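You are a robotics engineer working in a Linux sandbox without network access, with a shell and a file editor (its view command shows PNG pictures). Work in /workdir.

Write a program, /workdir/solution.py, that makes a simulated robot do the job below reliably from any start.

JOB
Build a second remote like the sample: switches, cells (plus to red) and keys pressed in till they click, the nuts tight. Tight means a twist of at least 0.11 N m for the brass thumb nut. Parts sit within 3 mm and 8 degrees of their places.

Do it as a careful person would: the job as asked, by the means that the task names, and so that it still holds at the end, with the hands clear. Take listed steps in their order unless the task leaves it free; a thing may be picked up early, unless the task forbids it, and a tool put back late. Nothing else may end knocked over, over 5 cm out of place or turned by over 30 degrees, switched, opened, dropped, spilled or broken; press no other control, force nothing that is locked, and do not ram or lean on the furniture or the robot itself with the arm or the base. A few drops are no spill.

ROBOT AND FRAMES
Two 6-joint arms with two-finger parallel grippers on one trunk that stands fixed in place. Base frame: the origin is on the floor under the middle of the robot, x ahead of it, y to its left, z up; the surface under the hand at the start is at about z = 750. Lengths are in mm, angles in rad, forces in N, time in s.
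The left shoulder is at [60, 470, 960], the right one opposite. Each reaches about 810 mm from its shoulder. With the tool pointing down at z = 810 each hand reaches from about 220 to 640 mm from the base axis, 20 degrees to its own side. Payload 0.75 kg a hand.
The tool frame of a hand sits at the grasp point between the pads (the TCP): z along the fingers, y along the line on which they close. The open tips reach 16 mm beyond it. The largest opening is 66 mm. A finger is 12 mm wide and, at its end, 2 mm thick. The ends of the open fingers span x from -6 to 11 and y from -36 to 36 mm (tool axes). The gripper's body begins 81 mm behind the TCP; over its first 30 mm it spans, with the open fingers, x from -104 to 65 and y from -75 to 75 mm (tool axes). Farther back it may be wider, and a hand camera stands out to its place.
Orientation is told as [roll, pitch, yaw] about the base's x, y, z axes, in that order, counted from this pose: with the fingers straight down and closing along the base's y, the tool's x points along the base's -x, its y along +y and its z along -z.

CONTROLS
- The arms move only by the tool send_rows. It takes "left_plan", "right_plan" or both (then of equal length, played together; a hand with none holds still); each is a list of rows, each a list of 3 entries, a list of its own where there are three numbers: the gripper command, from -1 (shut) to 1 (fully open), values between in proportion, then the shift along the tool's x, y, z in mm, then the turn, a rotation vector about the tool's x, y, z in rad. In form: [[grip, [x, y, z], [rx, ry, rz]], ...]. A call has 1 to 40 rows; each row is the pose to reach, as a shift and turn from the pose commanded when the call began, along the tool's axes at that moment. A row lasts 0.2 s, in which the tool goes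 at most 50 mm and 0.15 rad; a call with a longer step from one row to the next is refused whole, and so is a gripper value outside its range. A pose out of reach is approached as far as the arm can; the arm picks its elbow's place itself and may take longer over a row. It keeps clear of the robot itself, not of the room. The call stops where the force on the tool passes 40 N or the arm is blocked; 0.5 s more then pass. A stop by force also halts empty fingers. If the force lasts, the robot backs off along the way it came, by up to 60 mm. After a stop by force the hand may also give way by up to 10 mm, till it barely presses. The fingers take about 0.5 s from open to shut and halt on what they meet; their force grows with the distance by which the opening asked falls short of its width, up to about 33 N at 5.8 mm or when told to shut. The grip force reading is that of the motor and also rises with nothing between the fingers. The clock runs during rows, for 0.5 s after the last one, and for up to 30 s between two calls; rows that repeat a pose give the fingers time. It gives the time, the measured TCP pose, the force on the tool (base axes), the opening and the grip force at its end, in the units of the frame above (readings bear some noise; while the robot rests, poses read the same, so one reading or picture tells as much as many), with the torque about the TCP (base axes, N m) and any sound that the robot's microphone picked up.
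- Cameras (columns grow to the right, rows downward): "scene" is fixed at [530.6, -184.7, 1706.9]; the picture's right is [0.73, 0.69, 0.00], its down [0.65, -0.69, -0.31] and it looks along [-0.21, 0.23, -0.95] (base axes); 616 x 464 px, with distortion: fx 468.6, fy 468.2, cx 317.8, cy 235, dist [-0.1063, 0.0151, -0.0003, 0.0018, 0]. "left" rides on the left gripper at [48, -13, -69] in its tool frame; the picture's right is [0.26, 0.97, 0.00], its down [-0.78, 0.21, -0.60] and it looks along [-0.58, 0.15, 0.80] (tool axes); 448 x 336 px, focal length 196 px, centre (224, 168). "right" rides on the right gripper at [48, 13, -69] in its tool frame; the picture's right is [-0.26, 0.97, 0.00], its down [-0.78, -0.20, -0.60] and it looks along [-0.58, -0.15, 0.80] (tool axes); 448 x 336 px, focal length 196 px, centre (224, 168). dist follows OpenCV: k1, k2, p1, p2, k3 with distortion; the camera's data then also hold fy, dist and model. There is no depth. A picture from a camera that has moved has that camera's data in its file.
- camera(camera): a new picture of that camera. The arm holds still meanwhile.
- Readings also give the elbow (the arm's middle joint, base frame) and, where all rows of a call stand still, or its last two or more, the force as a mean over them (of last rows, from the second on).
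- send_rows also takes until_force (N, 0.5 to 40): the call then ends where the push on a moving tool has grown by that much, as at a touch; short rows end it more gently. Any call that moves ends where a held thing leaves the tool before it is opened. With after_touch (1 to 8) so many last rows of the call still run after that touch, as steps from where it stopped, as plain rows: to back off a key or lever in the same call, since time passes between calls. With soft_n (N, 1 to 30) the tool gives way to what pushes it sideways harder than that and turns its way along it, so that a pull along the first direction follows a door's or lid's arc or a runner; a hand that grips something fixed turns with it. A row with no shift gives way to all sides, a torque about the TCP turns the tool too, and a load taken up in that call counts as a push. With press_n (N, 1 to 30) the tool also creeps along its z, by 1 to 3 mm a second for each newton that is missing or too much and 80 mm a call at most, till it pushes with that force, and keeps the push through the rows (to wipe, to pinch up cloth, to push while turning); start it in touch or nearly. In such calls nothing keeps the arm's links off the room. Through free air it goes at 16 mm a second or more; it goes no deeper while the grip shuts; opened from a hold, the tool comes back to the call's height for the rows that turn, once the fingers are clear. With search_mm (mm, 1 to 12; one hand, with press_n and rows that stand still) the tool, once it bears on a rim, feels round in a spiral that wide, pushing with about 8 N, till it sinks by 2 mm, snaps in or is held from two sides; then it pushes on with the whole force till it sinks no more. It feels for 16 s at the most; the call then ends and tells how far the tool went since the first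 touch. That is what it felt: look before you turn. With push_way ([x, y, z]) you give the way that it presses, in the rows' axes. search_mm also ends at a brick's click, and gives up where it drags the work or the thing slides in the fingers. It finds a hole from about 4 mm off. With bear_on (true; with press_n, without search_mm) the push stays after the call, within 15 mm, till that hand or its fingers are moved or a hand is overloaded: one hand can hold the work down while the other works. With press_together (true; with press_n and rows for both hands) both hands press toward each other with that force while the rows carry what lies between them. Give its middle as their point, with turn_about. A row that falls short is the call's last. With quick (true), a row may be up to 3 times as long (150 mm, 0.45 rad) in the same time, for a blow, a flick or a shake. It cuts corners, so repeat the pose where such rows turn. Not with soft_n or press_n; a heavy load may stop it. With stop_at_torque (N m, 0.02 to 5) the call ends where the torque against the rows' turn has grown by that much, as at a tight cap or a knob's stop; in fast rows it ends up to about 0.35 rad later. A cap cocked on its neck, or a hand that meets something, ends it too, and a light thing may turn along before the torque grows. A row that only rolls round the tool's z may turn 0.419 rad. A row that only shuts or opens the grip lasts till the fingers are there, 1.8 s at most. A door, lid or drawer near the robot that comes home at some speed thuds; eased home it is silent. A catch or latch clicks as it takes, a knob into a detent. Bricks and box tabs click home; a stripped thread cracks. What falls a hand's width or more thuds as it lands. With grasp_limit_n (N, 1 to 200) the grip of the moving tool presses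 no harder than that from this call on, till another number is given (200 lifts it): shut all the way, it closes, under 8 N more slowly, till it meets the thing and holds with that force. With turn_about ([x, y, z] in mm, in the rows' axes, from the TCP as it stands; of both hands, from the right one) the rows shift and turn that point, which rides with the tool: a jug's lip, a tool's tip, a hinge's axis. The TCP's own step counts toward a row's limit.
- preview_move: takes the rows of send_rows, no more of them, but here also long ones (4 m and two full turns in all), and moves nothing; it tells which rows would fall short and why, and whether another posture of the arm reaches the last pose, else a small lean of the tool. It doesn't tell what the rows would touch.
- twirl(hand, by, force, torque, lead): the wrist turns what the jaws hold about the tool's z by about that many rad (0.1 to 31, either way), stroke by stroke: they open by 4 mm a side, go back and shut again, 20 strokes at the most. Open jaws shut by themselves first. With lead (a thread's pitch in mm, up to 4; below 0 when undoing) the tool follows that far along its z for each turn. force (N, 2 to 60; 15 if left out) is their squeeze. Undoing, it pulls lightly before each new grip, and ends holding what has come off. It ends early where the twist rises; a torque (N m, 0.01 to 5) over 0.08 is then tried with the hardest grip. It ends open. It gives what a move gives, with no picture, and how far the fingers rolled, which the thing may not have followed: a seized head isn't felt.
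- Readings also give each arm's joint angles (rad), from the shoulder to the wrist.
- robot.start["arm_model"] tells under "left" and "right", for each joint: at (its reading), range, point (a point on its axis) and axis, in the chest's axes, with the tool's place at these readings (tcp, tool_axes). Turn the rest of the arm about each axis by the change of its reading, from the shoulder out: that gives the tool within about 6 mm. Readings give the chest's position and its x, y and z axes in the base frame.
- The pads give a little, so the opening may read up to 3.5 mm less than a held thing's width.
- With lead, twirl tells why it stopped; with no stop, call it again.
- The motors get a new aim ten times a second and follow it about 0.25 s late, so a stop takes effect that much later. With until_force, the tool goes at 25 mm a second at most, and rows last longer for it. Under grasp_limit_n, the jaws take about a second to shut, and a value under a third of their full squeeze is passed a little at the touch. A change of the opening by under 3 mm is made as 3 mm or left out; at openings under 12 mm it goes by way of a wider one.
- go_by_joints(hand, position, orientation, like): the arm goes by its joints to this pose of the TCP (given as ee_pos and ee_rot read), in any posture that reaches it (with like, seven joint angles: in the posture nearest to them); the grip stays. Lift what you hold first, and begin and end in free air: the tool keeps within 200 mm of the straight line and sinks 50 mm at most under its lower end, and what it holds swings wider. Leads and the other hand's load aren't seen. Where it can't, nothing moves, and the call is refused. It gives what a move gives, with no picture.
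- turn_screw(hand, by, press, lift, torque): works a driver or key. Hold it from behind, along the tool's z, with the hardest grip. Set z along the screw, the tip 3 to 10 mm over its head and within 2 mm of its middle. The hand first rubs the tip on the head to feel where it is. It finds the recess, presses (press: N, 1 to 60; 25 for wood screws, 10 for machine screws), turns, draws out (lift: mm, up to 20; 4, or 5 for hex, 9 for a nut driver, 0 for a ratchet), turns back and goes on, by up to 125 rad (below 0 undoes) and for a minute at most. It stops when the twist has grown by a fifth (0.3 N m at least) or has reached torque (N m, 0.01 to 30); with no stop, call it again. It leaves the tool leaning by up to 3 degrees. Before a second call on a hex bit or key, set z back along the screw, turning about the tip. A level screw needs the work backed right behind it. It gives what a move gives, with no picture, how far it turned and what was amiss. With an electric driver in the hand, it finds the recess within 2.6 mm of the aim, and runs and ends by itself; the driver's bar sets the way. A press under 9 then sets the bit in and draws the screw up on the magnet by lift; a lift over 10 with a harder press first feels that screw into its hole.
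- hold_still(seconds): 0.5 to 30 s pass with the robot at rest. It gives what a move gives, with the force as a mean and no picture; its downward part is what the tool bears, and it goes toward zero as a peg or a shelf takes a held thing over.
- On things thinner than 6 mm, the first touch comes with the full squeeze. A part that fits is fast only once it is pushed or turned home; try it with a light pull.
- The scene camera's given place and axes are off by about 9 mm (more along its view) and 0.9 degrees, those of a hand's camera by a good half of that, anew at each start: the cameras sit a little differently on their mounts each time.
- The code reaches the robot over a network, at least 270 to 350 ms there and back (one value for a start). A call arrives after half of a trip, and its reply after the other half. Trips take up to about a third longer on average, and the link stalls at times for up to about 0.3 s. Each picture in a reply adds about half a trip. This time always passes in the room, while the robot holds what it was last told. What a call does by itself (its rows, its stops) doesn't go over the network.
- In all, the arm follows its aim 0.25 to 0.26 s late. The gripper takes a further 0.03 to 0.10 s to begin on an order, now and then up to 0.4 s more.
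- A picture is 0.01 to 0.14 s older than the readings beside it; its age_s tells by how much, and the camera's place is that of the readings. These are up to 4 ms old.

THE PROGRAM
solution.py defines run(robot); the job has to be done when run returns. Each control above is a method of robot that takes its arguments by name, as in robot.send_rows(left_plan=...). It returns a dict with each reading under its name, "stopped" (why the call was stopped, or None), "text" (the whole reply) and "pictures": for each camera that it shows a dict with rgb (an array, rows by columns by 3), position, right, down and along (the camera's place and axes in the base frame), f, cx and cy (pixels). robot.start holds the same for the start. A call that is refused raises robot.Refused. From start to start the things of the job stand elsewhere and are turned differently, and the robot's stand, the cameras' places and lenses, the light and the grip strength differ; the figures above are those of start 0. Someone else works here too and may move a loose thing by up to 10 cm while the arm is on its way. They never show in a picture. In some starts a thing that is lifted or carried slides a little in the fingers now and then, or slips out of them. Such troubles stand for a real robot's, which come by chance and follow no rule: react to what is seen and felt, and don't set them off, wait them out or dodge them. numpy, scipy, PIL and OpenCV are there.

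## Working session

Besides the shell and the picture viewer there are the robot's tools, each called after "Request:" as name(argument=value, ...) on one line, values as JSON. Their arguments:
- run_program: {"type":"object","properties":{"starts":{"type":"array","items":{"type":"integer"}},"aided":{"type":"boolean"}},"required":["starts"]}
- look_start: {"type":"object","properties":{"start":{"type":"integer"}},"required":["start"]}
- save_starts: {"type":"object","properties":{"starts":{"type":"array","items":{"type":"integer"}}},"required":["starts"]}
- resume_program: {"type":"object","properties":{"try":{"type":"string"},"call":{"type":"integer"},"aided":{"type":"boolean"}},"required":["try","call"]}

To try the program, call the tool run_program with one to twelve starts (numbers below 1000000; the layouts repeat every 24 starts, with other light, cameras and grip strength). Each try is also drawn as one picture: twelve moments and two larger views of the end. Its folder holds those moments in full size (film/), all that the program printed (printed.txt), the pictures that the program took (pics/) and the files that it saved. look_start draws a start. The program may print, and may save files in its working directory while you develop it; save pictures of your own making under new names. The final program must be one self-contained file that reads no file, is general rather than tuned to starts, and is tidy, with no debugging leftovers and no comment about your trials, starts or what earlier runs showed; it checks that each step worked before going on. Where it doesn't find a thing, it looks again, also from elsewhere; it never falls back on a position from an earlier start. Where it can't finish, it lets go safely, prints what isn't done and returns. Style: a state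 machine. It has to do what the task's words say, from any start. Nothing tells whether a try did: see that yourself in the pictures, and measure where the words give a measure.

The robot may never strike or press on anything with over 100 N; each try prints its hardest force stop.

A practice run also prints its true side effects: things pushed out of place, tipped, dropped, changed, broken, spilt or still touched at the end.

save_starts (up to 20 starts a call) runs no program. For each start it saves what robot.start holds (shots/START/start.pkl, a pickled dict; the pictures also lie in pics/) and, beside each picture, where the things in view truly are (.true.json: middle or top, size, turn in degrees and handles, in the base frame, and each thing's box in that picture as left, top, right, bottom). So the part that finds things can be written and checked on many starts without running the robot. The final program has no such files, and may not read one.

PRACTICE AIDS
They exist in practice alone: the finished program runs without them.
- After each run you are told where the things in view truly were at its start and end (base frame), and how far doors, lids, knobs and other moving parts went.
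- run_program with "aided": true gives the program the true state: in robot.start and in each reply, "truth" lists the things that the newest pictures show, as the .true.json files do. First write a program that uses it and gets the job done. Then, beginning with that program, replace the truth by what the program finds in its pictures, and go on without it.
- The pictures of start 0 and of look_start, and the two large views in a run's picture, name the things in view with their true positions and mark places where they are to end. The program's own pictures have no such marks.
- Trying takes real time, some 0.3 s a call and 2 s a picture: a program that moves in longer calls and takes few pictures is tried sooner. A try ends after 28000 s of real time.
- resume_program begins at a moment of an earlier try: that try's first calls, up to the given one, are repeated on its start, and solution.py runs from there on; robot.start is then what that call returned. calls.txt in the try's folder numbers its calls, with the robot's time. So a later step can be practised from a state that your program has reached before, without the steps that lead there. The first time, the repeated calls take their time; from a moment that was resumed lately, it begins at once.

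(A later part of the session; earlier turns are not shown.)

Request:
run_program(starts=[298,302,303,307,308,310,295,296])

```text
start 298: the program ran to its end; ended at 3489 s after 1740 calls; force stops 0; side effects: none; picture: runs/028_start298/film.png
truly, at the start (base frame, mm): clear key plate middle [534.0, -120.0, 770.0], turned -90.0 degrees; key switch middle [370.0, 380.0, 764.0], turned -160.0 degrees; key switch middle [492.0, 301.0, 764.0], turned -97.0 degrees; key switch middle [577.0, 132.0, 764.0], turned 21.0 degrees; key switch middle [409.0, 200.0, 764.0], turned -178.0 degrees; key switch middle [374.0, 98.0, 764.0], turned 179.0 degrees; key switch middle [351.0, 348.0, 755.0], turned -176.0 degrees; key switch middle [370.0, 256.0, 764.0], turned -176.0 degrees; key switch middle [433.0, 261.0, 764.0], turned -17.0 degrees; orange cell middle [539.0, -265.0, 766.0], turned -90.0 degrees; orange cell middle [491.0, -265.0, 766.0], turned -90.0 degrees; brass thumb nut middle [376.0, -247.0, 766.0], turned -96.0 degrees; brass thumb nut middle [524.0, -334.0, 757.0], turned -102.0 degrees; blue rocker key middle [420.0, -311.0, 768.0], turned -147.0 degrees; red rocker key middle [436.0, -36.0, 768.0], turned -90.0 degrees; green rocker key middle [374.0, 1.0, 768.0], turned -36.0 degrees
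truly, at the end (base frame, mm): clear key plate middle [451.0, 119.0, 790.0], turned -92.0 degrees; key switch middle [467.0, 67.0, 778.0], turned 89.0 degrees; key switch middle [433.0, 68.0, 778.0], turned 88.0 degrees; key switch middle [437.0, 170.0, 778.0], turned -92.0 degrees; key switch middle [434.0, 102.0, 778.0], turned -92.0 degrees; key switch middle [435.0, 136.0, 778.0], turned -93.0 degrees; key switch middle [470.0, 169.0, 778.0], turned -92.0 degrees; key switch middle [468.0, 101.0, 778.0], turned 88.0 degrees; key switch middle [469.0, 135.0, 778.0], turned 88.0 degrees; orange cell middle [396.0, 86.0, 776.0], turned -91.0 degrees; orange cell middle [398.0, 154.0, 776.0], turned -90.0 degrees; brass thumb nut middle [449.0, 41.0, 800.0], turned 65.0 degrees; brass thumb nut middle [454.0, 195.0, 800.0], turned 165.0 degrees; blue rocker key middle [453.0, 170.0, 797.0], turned -91.0 degrees; red rocker key middle [452.0, 136.0, 797.0], turned 88.0 degrees; green rocker key middle [451.0, 102.0, 797.0], turned 88.0 degrees
[580] inspect: the case is not where it was
[933] make_room: no hand can take and fit the black key
[968] inspect: the black key is not where it was
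[1050] take: the fingers do not get down round the part
[1099] take: the fingers do not get down round the part
The remote is built.

start 302: the program ran to its end; ended at 2713 s after 1334 calls; force stops 0; side effects: none; picture: runs/028_start302/film.png
truly, at the start (base frame, mm): clear key plate middle [434.0, 30.0, 770.0], turned -90.0 degrees; key switch middle [482.0, 383.0, 763.0], turned 0.0 degrees; key switch middle [271.0, 499.0, 764.0], turned -166.0 degrees; key switch middle [260.0, 269.0, 759.0], turned -177.0 degrees; key switch middle [284.0, 357.0, 764.0], turned 165.0 degrees; key switch middle [492.0, 298.0, 760.0], turned 0.0 degrees; key switch middle [344.0, 392.0, 764.0], turned -11.0 degrees; key switch middle [380.0, 458.0, 764.0], turned -105.0 degrees; key switch middle [272.0, 449.0, 764.0], turned 132.0 degrees; orange cell middle [439.0, -115.0, 766.0], turned -90.0 degrees; orange cell middle [391.0, -115.0, 766.0], turned -90.0 degrees; brass thumb nut middle [444.0, -183.0, 757.0], turned -129.0 degrees; brass thumb nut middle [276.0, -109.0, 766.0], turned 59.0 degrees; blue rocker key middle [328.0, -39.0, 768.0], turned -73.0 degrees; red rocker key middle [293.0, 118.0, 768.0], turned -134.0 degrees; green rocker key middle [338.0, -126.0, 768.0], turned -8.0 degrees
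truly, at the end (base frame, mm): clear key plate middle [387.0, 269.0, 790.0], turned -95.0 degrees; key switch middle [403.0, 251.0, 778.0], turned -95.0 degrees; key switch middle [366.0, 220.0, 778.0], turned -95.0 degrees; key switch middle [406.0, 285.0, 778.0], turned -96.0 degrees; key switch middle [376.0, 322.0, 778.0], turned 84.0 degrees; key switch middle [372.0, 288.0, 778.0], turned 84.0 degrees; key switch middle [369.0, 254.0, 778.0], turned -95.0 degrees; key switch middle [400.0, 217.0, 778.0], turned -95.0 degrees; orange cell middle [336.0, 308.0, 776.0], turned -94.0 degrees; orange cell middle [330.0, 241.0, 777.0], turned -94.0 degrees; brass thumb nut middle [395.0, 346.0, 800.0], turned -82.0 degrees; brass thumb nut middle [380.0, 193.0, 800.0], turned 9.0 degrees; blue rocker key middle [392.0, 320.0, 797.0], turned 85.0 degrees; red rocker key middle [389.0, 286.0, 797.0], turned -95.0 degrees; green rocker key middle [386.0, 252.0, 797.0], turned -95.0 degrees; black rocker key middle [383.0, 219.0, 797.0], turned -95.0 degrees
[751] take: the fingers do not get down round the part
The remote is built.

start 303: the program ran to its end; ended at 3253 s after 1546 calls; force stops 0; side effects: none; picture: runs/028_start303/film.png
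truly, at the start (base frame, mm): clear key plate middle [434.0, -120.0, 770.0], turned -90.0 degrees; key switch middle [260.0, 135.0, 758.0], turned -179.0 degrees; key switch middle [279.0, 15.0, 764.0], turned 96.0 degrees; key switch middle [343.0, 247.0, 764.0], turned -168.0 degrees; key switch middle [465.0, 70.0, 764.0], turned -89.0 degrees; key switch middle [377.0, -77.0, 764.0], turned 176.0 degrees; key switch middle [285.0, 337.0, 764.0], turned 13.0 degrees; key switch middle [475.0, 334.0, 764.0], turned 4.0 degrees; key switch middle [286.0, 381.0, 764.0], turned -159.0 degrees; orange cell middle [439.0, -265.0, 766.0], turned -90.0 degrees; orange cell middle [391.0, -265.0, 766.0], turned -90.0 degrees; brass thumb nut middle [289.0, -331.0, 757.0], turned -6.0 degrees; brass thumb nut middle [290.0, -236.0, 766.0], turned 45.0 degrees; blue rocker key middle [295.0, -128.0, 768.0], turned -84.0 degrees; red rocker key middle [506.0, 179.0, 758.0], turned -26.0 degrees; green rocker key middle [313.0, -288.0, 768.0], turned -79.0 degrees
truly, at the end (base frame, mm): clear key plate middle [396.0, 120.0, 790.0], turned -95.0 degrees; key switch middle [414.0, 135.0, 778.0], turned -96.0 degrees; key switch middle [411.0, 101.0, 778.0], turned -95.0 degrees; key switch middle [383.0, 172.0, 778.0], turned -96.0 degrees; key switch middle [380.0, 138.0, 778.0], turned 85.0 degrees; key switch middle [377.0, 104.0, 778.0], turned -95.0 degrees; key switch middle [408.0, 67.0, 778.0], turned -95.0 degrees; key switch middle [374.0, 70.0, 778.0], turned -95.0 degrees; orange cell middle [344.0, 158.0, 776.0], turned -94.0 degrees; orange cell middle [338.0, 91.0, 776.0], turned -95.0 degrees; brass thumb nut middle [402.0, 196.0, 800.0], turned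 -20.0 degrees; brass thumb nut middle [389.0, 43.0, 800.0], turned 175.0 degrees; blue rocker key middle [400.0, 171.0, 797.0], turned 85.0 degrees; red rocker key middle [397.0, 137.0, 797.0], turned 85.0 degrees; green rocker key middle [394.0, 104.0, 797.0], turned -95.0 degrees; black rocker key middle [391.0, 70.0, 797.0], turned 85.0 degrees
[130] take: the fingers do not get down round the part
[707] check_plate: the plate does not lie on its posts
[875] take: the fingers do not get down round the part
[1002] inspect: the brass nut is not where it was
The remote is built.

start 307: the program ran to its end; ended at 3295 s after 1611 calls; force stops 0; side effects: none; picture: runs/028_start307/film.png
truly, at the start (base frame, mm): clear key plate middle [434.0, -170.0, 770.0], turned -90.0 degrees; key switch middle [288.0, -61.0, 764.0], turned -169.0 degrees; key switch middle [487.0, 277.0, 761.0], turned 0.0 degrees; key switch middle [294.0, 95.0, 764.0], turned -141.0 degrees; key switch middle [450.0, 168.0, 764.0], turned 51.0 degrees; key switch middle [278.0, 191.0, 764.0], turned 52.0 degrees; key switch middle [346.0, 176.0, 764.0], turned 9.0 degrees; key switch middle [287.0, 7.0, 764.0], turned -105.0 degrees; key switch middle [273.0, 330.0, 764.0], turned 175.0 degrees; orange cell middle [439.0, -315.0, 766.0], turned -90.0 degrees; orange cell middle [391.0, -315.0, 766.0], turned -90.0 degrees; brass thumb nut middle [262.0, -375.0, 760.0], turned -46.0 degrees; brass thumb nut middle [375.0, -382.0, 757.0], turned 178.0 degrees; blue rocker key middle [373.0, -196.0, 768.0], turned 1.0 degrees; red rocker key middle [275.0, -285.0, 768.0], turned -36.0 degrees; green rocker key middle [271.0, -175.0, 768.0], turned 16.0 degrees
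truly, at the end (base frame, mm): clear key plate middle [401.0, 50.0, 790.0], turned -90.0 degrees; key switch middle [384.0, -1.0, 778.0], turned -91.0 degrees; key switch middle [384.0, 33.0, 778.0], turned -90.0 degrees; key switch middle [418.0, 33.0, 778.0], turned -90.0 degrees; key switch middle [384.0, 67.0, 778.0], turned 90.0 degrees; key switch middle [384.0, 101.0, 778.0], turned 89.0 degrees; key switch middle [418.0, 67.0, 778.0], turned -91.0 degrees; key switch middle [418.0, -1.0, 778.0], turned 90.0 degrees; orange cell middle [346.0, 16.0, 776.0], turned -89.0 degrees; orange cell middle [346.0, 84.0, 776.0], turned -89.0 degrees; brass thumb nut middle [401.0, 127.0, 800.0], turned -88.0 degrees; brass thumb nut middle [401.0, -27.0, 800.0], turned -164.0 degrees; blue rocker key middle [401.0, 101.0, 797.0], turned 90.0 degrees; red rocker key middle [401.0, 67.0, 797.0], turned -90.0 degrees; green rocker key middle [401.0, 33.0, 797.0], turned -91.0 degrees; black rocker key middle [401.0, -1.0, 797.0], turned -89.0 degrees
[546] poke: the cell does not click in
[642] poke: the cell does not click in
[857] poke: the key does not click in
[924] take: the fingers missed the part
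[1199] take: the fingers missed the part
[1288] insert: the nut does not go in
[1309] take: the fingers missed the part
The remote is built.

start 308: the program ran to its end; ended at 2912 s after 1454 calls; force stops 0; side effects: none; picture: runs/028_start308/film.png
truly, at the start (base frame, mm): clear key plate middle [384.0, 30.0, 770.0], turned -90.0 degrees; key switch middle [449.0, 163.0, 755.0], turned 100.0 degrees; key switch middle [413.0, 283.0, 764.0], turned -161.0 degrees; key switch middle [350.0, 418.0, 764.0], turned 19.0 degrees; key switch middle [213.0, 521.0, 761.0], turned -180.0 degrees; key switch middle [444.0, 237.0, 759.0], turned -7.0 degrees; key switch middle [442.0, 327.0, 760.0], turned 0.0 degrees; key switch middle [255.0, 253.0, 764.0], turned 150.0 degrees; key switch middle [446.0, 439.0, 755.0], turned -169.0 degrees; orange cell middle [389.0, -115.0, 766.0], turned -90.0 degrees; orange cell middle [341.0, -115.0, 766.0], turned -90.0 degrees; brass thumb nut middle [226.0, -148.0, 766.0], turned 84.0 degrees; brass thumb nut middle [301.0, -181.0, 760.0], turned -178.0 degrees; blue rocker key middle [451.0, -104.0, 758.0], turned -62.0 degrees; red rocker key middle [270.0, 18.0, 768.0], turned 93.0 degrees; green rocker key middle [318.0, -39.0, 768.0], turned 44.0 degrees
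truly, at the end (base frame, mm): clear key plate middle [347.0, 251.0, 790.0], turned -90.0 degrees; key switch middle [364.0, 234.0, 778.0], turned 90.0 degrees; key switch middle [330.0, 234.0, 778.0], turned -90.0 degrees; key switch middle [330.0, 200.0, 778.0], turned -91.0 degrees; key switch middle [330.0, 268.0, 778.0], turned 90.0 degrees; key switch middle [364.0, 200.0, 778.0], turned -91.0 degrees; orange cell middle [292.0, 285.0, 777.0], turned -88.0 degrees; orange cell middle [292.0, 217.0, 777.0], turned -88.0 degrees; brass thumb nut middle [347.0, 328.0, 800.0], turned 50.0 degrees; brass thumb nut middle [347.0, 174.0, 800.0], turned 121.0 degrees; blue rocker key middle [346.0, 302.0, 797.0], turned 90.0 degrees; red rocker key middle [347.0, 268.0, 797.0], turned 90.0 degrees; green rocker key middle [347.0, 234.0, 797.0], turned 90.0 degrees; black rocker key middle [347.0, 200.0, 797.0], turned 90.0 degrees; sample remote middle [335.0, 572.0, 783.0], turned -90.0 degrees; pliers middle [504.0, -382.0, 756.0], turned -78.0 degrees
[485] make_room: no hand can take and fit the black switch
The remote is built.

start 310: the program ran to its end; ended at 2768 s after 1358 calls; force stops 0; side effects: none; picture: runs/028_start310/film.png
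truly, at the start (base frame, mm): clear key plate middle [484.0, -170.0, 770.0], turned -90.0 degrees; key switch middle [350.0, 145.0, 764.0], turned -121.0 degrees; key switch middle [333.0, -23.0, 764.0], turned 82.0 degrees; key switch middle [327.0, 100.0, 764.0], turned 134.0 degrees; key switch middle [555.0, 206.0, 755.0], turned 176.0 degrees; key switch middle [454.0, 219.0, 764.0], turned 87.0 degrees; key switch middle [331.0, 52.0, 764.0], turned -172.0 degrees; key switch middle [303.0, 250.0, 759.0], turned 177.0 degrees; key switch middle [522.0, 277.0, 764.0], turned -22.0 degrees; orange cell middle [489.0, -315.0, 766.0], turned -90.0 degrees; orange cell middle [441.0, -315.0, 766.0], turned -90.0 degrees; brass thumb nut middle [526.0, -389.0, 760.0], turned 10.0 degrees; brass thumb nut middle [483.0, -382.0, 757.0], turned 47.0 degrees; blue rocker key middle [322.0, -248.0, 768.0], turned 37.0 degrees; red rocker key middle [372.0, -280.0, 768.0], turned -172.0 degrees; green rocker key middle [391.0, -215.0, 768.0], turned 152.0 degrees
truly, at the end (base frame, mm): clear key plate middle [434.0, 51.0, 790.0], turned -96.0 degrees; key switch middle [416.0, 35.0, 778.0], turned -96.0 degrees; key switch middle [453.0, 65.0, 778.0], turned -96.0 degrees; key switch middle [419.0, 68.0, 778.0], turned 84.0 degrees; key switch middle [412.0, 1.0, 778.0], turned -97.0 degrees; key switch middle [449.0, 31.0, 778.0], turned 83.0 degrees; key switch middle [423.0, 102.0, 778.0], turned -96.0 degrees; key switch middle [457.0, 98.0, 778.0], turned -97.0 degrees; key switch middle [446.0, -3.0, 778.0], turned 83.0 degrees; orange cell middle [383.0, 90.0, 777.0], turned -95.0 degrees; orange cell middle [376.0, 22.0, 776.0], turned -95.0 degrees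; brass thumb nut middle [443.0, 126.0, 800.0], turned 53.0 degrees; brass thumb nut middle [426.0, -27.0, 800.0], turned 31.0 degrees; blue rocker key middle [439.0, 101.0, 797.0], turned -96.0 degrees; red rocker key middle [436.0, 67.0, 797.0], turned -96.0 degrees; green rocker key middle [432.0, 34.0, 797.0], turned 83.0 degrees
[124] inspect: the black switch is not where it was
The remote is built.

start 295: the program ran to its end; ended at 2536 s after 1319 calls; force stops 0; side effects: none; picture: runs/028_start295/film.png
truly, at the start (base frame, mm): clear key plate middle [434.0, 30.0, 770.0], turned -90.0 degrees; key switch middle [478.0, 301.0, 764.0], turned -23.0 degrees; key switch middle [473.0, 166.0, 764.0], turned -8.0 degrees; key switch middle [334.0, 411.0, 764.0], turned 148.0 degrees; key switch middle [375.0, 363.0, 764.0], turned -94.0 degrees; key switch middle [274.0, 437.0, 764.0], turned 167.0 degrees; key switch middle [284.0, 249.0, 764.0], turned 23.0 degrees; key switch middle [282.0, 336.0, 764.0], turned 154.0 degrees; key switch middle [328.0, 136.0, 764.0], turned -115.0 degrees; orange cell middle [439.0, -115.0, 766.0], turned -90.0 degrees; orange cell middle [391.0, -115.0, 766.0], turned -90.0 degrees; brass thumb nut middle [288.0, -88.0, 766.0], turned 150.0 degrees; brass thumb nut middle [395.0, -184.0, 760.0], turned 174.0 degrees; blue rocker key middle [318.0, -16.0, 768.0], turned 35.0 degrees; red rocker key middle [271.0, 145.0, 768.0], turned -30.0 degrees; green rocker key middle [325.0, -154.0, 768.0], turned -169.0 degrees
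truly, at the end (base frame, mm): clear key plate middle [399.0, 251.0, 790.0], turned -90.0 degrees; key switch middle [381.0, 301.0, 778.0], turned -91.0 degrees; key switch middle [381.0, 267.0, 778.0], turned -91.0 degrees; key switch middle [415.0, 199.0, 778.0], turned -90.0 degrees; key switch middle [415.0, 267.0, 778.0], turned -90.0 degrees; key switch middle [381.0, 199.0, 778.0], turned -90.0 degrees; key switch middle [415.0, 301.0, 778.0], turned -90.0 degrees; key switch middle [381.0, 233.0, 778.0], turned -90.0 degrees; key switch middle [415.0, 233.0, 778.0], turned -91.0 degrees; orange cell middle [343.0, 216.0, 776.0], turned -89.0 degrees; orange cell middle [343.0, 284.0, 776.0], turned -89.0 degrees; brass thumb nut middle [399.0, 327.0, 800.0], turned -61.0 degrees; brass thumb nut middle [398.0, 173.0, 800.0], turned 88.0 degrees; blue rocker key middle [399.0, 302.0, 797.0], turned 89.0 degrees; red rocker key middle [399.0, 268.0, 797.0], turned 90.0 degrees; green rocker key middle [399.0, 234.0, 797.0], turned -90.0 degrees
The remote is built.

start 296: the program ran to its end; ended at 2882 s after 1400 calls; force stops 0; side effects: none; picture: runs/028_start296/film.png
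truly, at the start (base frame, mm): clear key plate middle [484.0, -120.0, 770.0], turned -90.0 degrees; key switch middle [343.0, 101.0, 764.0], turned 90.0 degrees; key switch middle [465.0, 304.0, 764.0], turned -35.0 degrees; key switch middle [326.0, 164.0, 764.0], turned 97.0 degrees; key switch middle [342.0, 16.0, 764.0], turned 11.0 degrees; key switch middle [323.0, 322.0, 764.0], turned 174.0 degrees; key switch middle [529.0, 221.0, 764.0], turned 7.0 degrees; key switch middle [347.0, 220.0, 764.0], turned -155.0 degrees; key switch middle [352.0, 253.0, 764.0], turned -83.0 degrees; orange cell middle [489.0, -265.0, 766.0], turned -90.0 degrees; orange cell middle [441.0, -265.0, 766.0], turned -90.0 degrees; brass thumb nut middle [393.0, -192.0, 766.0], turned -123.0 degrees; brass thumb nut middle [425.0, -77.0, 766.0], turned 70.0 degrees; blue rocker key middle [394.0, -252.0, 768.0], turned 81.0 degrees; red rocker key middle [344.0, -59.0, 768.0], turned 81.0 degrees; green rocker key middle [331.0, -178.0, 768.0], turned -5.0 degrees
truly, at the end (base frame, mm): clear key plate middle [448.0, 116.0, 790.0], turned -95.0 degrees; key switch middle [470.0, 166.0, 778.0], turned -96.0 degrees; key switch middle [426.0, 68.0, 778.0], turned -94.0 degrees; key switch middle [466.0, 132.0, 778.0], turned -97.0 degrees; key switch middle [436.0, 169.0, 778.0], turned -95.0 degrees; key switch middle [460.0, 65.0, 778.0], turned -95.0 degrees; key switch middle [463.0, 98.0, 778.0], turned -96.0 degrees; key switch middle [433.0, 136.0, 778.0], turned -97.0 degrees; key switch middle [429.0, 102.0, 778.0], turned -96.0 degrees; orange cell middle [396.0, 156.0, 776.0], turned -94.0 degrees; orange cell middle [390.0, 89.0, 777.0], turned -94.0 degrees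; brass thumb nut middle [455.0, 194.0, 800.0], turned 86.0 degrees; brass thumb nut middle [440.0, 40.0, 800.0], turned -72.0 degrees; blue rocker key middle [453.0, 167.0, 797.0], turned -96.0 degrees; red rocker key middle [450.0, 133.0, 797.0], turned -96.0 degrees; green rocker key middle [447.0, 100.0, 797.0], turned 84.0 degrees
[829] take: the key is no longer under the fingers
The remote is built.
```

```bash
cd /workdir && cp -r src tmp/src_028 && ls runs | tail -20 && wc -l src/*.py
```

```text
026_start248
026_start249
026_start250
026_start251
027_start254
027_start255
027_start258
027_start260
027_start262
027_start263
027_start272
027_start275
028_start295
028_start296
028_start298
028_start302
028_start303
028_start307
028_start308
028_start310
    92 src/10_base.py
   255 src/20_arm.py
   212 src/30_view.py
   215 src/40_board.py
   323 src/50_parts.py
   239 src/60_hand.py
   153 src/70_plan.py
   296 src/75_bench.py
   633 src/80_job.py
     4 src/90_run.py
  2422 total
```

```bash
cd /workdir/tmp && cat h19.py && cat h41.py && python3 h19.py 028_start298 028_start302 028_start303 028_start307 028_start308 028_start310 028_start295 028_start296 2>&1 | tail -60
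```

```text
from dv import *
for run in sys.argv[1:]:
    L=load(run);S=states(run);calls=[e for e in L[1:] if e[0]!='note'];n0=S[0][0]
    for i,(n,st,data) in enumerate(S[:-1]):
        if st in('turn_nut','tighten'):
            j=thaw(data);T=[];h=j.height();c=j.bench.case.pose;F=[]
            for cl in calls[n-n0:S[i+1][0]-n0]: j.hand.take_in(cl[2]);T.append(round(j.hand.twist*100));F.append(j.hand.force[2])
            print(run[9:],n,st[:4],f'h{h:.1f}>{j.height():.1f} F{np.mean(F):.0f} case {c[0,3]:.0f},{c[1,3]:.0f},{c[1,0]:.2f} j5 {j.hand.joints[5]:.1f}',len(T),' '.join(map(str,T[-14:])),S[i+1][1])
        if st=='recover': print('recover')
from dv import *
import glob,os
for d in sorted(glob.glob('/workdir/runs/0[12]*')):
    run=os.path.basename(d)
    if run<sys.argv[1] or not os.path.exists(d+'/log.pkl'): continue
    try: L=pickle.load(open(d+'/log.pkl','rb'))
    except Exception as e: continue
    st=None;o=[];tc=None;t=0
    for e in L[1:]:
        if e[0]=='note':
            if e[1]=='state':
                st=e[2]
                if st[1]=='choose' and tc is None: tc=t
            continue
        t=e[2].get('t',t)
        if 'thud' in str(e[2].get('heard','')): o.append((round(t),st))
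    print(run,'layout',int(run.split('start')[1])%24,'first choose',tc,'end',t,o)
308 1156 turn h0.6>-0.6 F8 case 2,23,-0.06 j5 -1.4 39 4 3 4 3 2 -2 4 1 2 6 7 11 9 20 tighten
308 1195 tigh h-0.6>22.4 F8 case 2,23,-0.06 j5 -1.4 7 1 18 23 25 -3 -1 0 record
308 1250 turn h4.8>3.7 F10 case 1,24,-0.05 j5 -2.8 6 -4 -1 2 2 0 0 swing_back
308 1264 turn h4.1>2.3 F9 case 0,25,-0.06 j5 -2.8 6 2 5 4 4 1 5 swing_back
308 1279 turn h3.1>2.0 F8 case -3,26,-0.08 j5 -2.8 6 -2 0 3 -2 4 3 swing_back
308 1293 turn h2.6>1.5 F6 case -4,26,-0.09 j5 -2.8 6 -5 2 0 1 -3 7 swing_back
308 1307 turn h2.1>1.1 F8 case -4,27,-0.09 j5 -2.8 22 3 -2 1 3 1 3 0 -1 6 6 0 2 0 5 swing_back
308 1337 turn h1.7>0.2 F8 case -4,26,-0.10 j5 -2.8 46 0 7 5 2 3 5 4 5 1 5 4 2 0 8 swing_back
308 1391 turn h0.7>-0.5 F8 case -4,27,-0.10 j5 -1.6 41 2 2 3 3 2 0 4 6 5 3 8 9 13 12 tighten
308 1432 tigh h-0.5>23.2 F8 case -4,27,-0.10 j5 -1.7 9 -1 16 21 17 16 25 -3 1 1 record
recover
310 891 turn h4.7>2.0 F6 case -6,3,-0.07 j5 2.8 6 -5 0 2 2 3 5 swing_back
310 906 turn h3.6>1.9 F8 case -7,1,-0.08 j5 2.8 6 1 4 0 2 2 1 swing_back
310 921 turn h3.2>2.4 F7 case -6,2,-0.08 j5 2.8 6 1 2 1 6 1 2 swing_back
310 936 turn h2.6>1.6 F9 case -6,1,-0.08 j5 2.8 6 0 4 3 -1 3 5 swing_back
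310 956 turn h2.0>-0.1 F10 case -6,1,-0.08 j5 2.8 26 3 3 4 2 0 2 4 3 6 4 0 7 2 5 swing_back
310 992 turn h1.4>-1.4 F9 case -4,3,-0.09 j5 2.8 52 0 3 1 2 1 4 3 1 3 2 2 2 1 3 swing_back
310 1057 turn h0.6>-1.6 F9 case -5,1,-0.10 j5 1.5 40 3 0 0 1 1 1 3 1 2 7 3 8 9 15 tighten
310 1097 tigh h-1.6>20.2 F9 case -5,1,-0.10 j5 1.6 9 -6 12 18 18 19 25 -3 1 0 record
310 1151 turn h5.1>3.9 F7 case -4,2,-0.11 j5 -2.8 6 1 4 3 2 1 5 swing_back
310 1166 turn h4.3>2.7 F8 case -5,1,-0.11 j5 -2.8 6 4 4 6 0 1 3 swing_back
310 1180 turn h3.3>2.2 F7 case -5,1,-0.11 j5 -2.8 6 -1 8 4 3 3 0 swing_back
310 1194 turn h2.8>2.0 F7 case -5,0,-0.11 j5 -2.8 6 3 2 3 3 0 4 swing_back
310 1209 turn h2.0>0.5 F7 case -6,-0,-0.11 j5 -2.8 27 3 4 1 5 2 3 4 5 5 3 7 4 3 2 swing_back
310 1245 turn h1.2>-0.2 F9 case -6,-0,-0.11 j5 -2.8 52 0 1 5 6 3 -1 2 3 2 2 2 7 4 3 swing_back
310 1305 turn h0.5>-0.6 F10 case -7,0,-0.11 j5 -1.4 39 1 4 5 5 -1 3 5 4 2 4 6 8 10 13 tighten
310 1344 tigh h-0.6>23.4 F9 case -7,0,-0.11 j5 -1.6 11 0 9 7 14 13 15 20 23 -1 0 2 record
295 753 turn h4.4>3.4 F6 case 5,19,-0.08 j5 -2.8 6 4 3 9 -1 1 7 swing_back
295 767 turn h3.8>3.0 F6 case 4,19,-0.09 j5 -2.8 6 0 -2 1 5 1 0 swing_back
295 781 turn h3.2>2.3 F7 case 3,19,-0.08 j5 -2.8 6 4 2 10 7 4 3 swing_back
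295 795 turn h2.4>1.4 F8 case 3,19,-0.07 j5 -2.8 6 3 2 2 9 3 3 swing_back
295 810 turn h1.6>0.1 F8 case 2,19,-0.07 j5 -2.8 52 7 7 -2 8 8 0 0 -3 -1 3 7 5 3 5 swing_back
295 871 turn h0.8>-0.9 F8 case 2,19,-0.07 j5 -2.8 52 3 10 6 3 5 4 5 7 7 5 9 7 5 8 swing_back
295 931 turn h-0.1>-1.3 F8 case 1,19,-0.07 j5 -1.2 38 4 -1 0 0 3 6 6 5 0 2 1 6 11 14 tighten
295 969 tigh h-1.3>22.8 F9 case 1,19,-0.07 j5 -1.4 12 3 14 12 16 16 13 21 21 22 2 -1 1 record
295 1029 turn h4.6>3.3 F9 case 1,19,-0.07 j5 -2.8 6 -1 1 3 6 2 6 swing_back
295 1043 turn h3.5>2.3 F9 case -2,22,-0.09 j5 -2.8 6 -4 6 4 7 4 2 swing_back
295 1057 turn h2.6>1.0 F8 case -3,23,-0.10 j5 -2.8 6 -3 2 3 -2 5 1 swing_back
295 1071 turn h1.3>-0.3 F8 case -4,23,-0.10 j5 -2.8 52 1 1 4 2 -1 4 6 4 3 0 7 2 2 4 swing_back
295 1131 turn h0.3>-1.7 F8 case -4,23,-0.11 j5 -2.8 52 3 2 6 6 7 6 7 6 7 5 9 1 7 8 swing_back
295 1191 turn h-0.7>-2.9 F8 case -4,23,-0.11 j5 -2.8 52 3 2 2 6 5 8 6 6 7 10 7 6 4 3 swing_back
295 1252 turn h-1.9>-3.2 F9 case -4,23,-0.11 j5 -1.5 40 2 4 4 3 8 4 3 3 2 5 7 9 10 14 tighten
295 1292 tigh h-3.2>20.8 F9 case -4,23,-0.11 j5 -1.7 13 0 10 17 16 18 15 16 17 22 21 -2 2 -1 record
recover
296 934 turn h5.0>3.9 F9 case 8,17,-0.05 j5 -2.8 6 -2 4 2 1 6 2 swing_back
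296 952 turn h4.4>3.1 F11 case 8,17,-0.05 j5 -2.8 6 2 7 0 3 8 6 swing_back
296 970 turn h3.5>2.5 F8 case 6,19,-0.06 j5 -2.8 6 -1 3 3 4 2 3 swing_back
296 984 turn h2.8>1.5 F10 case 7,20,-0.07 j5 -2.8 6 1 0 1 3 8 2 swing_back
296 1001 turn h1.9>0.9 F10 case 7,20,-0.06 j5 -2.8 32 0 5 0 2 3 3 4 4 2 5 3 6 4 8 swing_back
296 1043 turn h1.5>0.4 F9 case 7,19,-0.06 j5 -2.8 52 2 2 1 3 7 5 4 2 4 5 2 8 2 3 swing_back
296 1106 turn h0.7>-0.8 F8 case 6,19,-0.06 j5 -1.5 40 2 1 7 0 5 -2 4 5 6 6 5 6 12 11 tighten
296 1146 tigh h-0.8>20.2 F9 case 6,19,-0.06 j5 -1.7 12 -1 9 8 10 17 16 18 18 22 -9 -1 -3 record
296 1209 turn h5.4>3.9 F8 case 5,22,-0.08 j5 -2.8 6 2 4 -3 -2 3 2 swing_back
296 1224 turn h4.9>4.1 F9 case 5,22,-0.09 j5 -2.8 6 2 9 2 4 2 1 swing_back
296 1239 turn h3.8>2.4 F9 case 6,20,-0.08 j5 -2.8 6 0 2 2 0 2 5 swing_back
296 1254 turn h2.9>1.7 F7 case 7,20,-0.09 j5 -2.8 6 -2 4 -1 -1 6 3 swing_back
296 1269 turn h2.3>0.9 F8 case 7,19,-0.09 j5 -2.8 10 -4 4 6 6 1 2 2 2 0 5 swing_back
296 1287 turn h1.6>-0.1 F8 case 7,19,-0.09 j5 -2.8 52 3 3 6 7 0 4 3 2 6 5 2 6 8 4 swing_back
296 1347 turn h1.3>0.1 F9 case 8,20,-0.10 j5 -1.6 41 2 2 3 6 0 4 6 6 7 9 6 9 10 13 tighten
296 1388 tigh h0.1>24.4 F8 case 8,20,-0.10 j5 -1.7 9 -4 13 16 19 21 19 -10 1 0 record
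```

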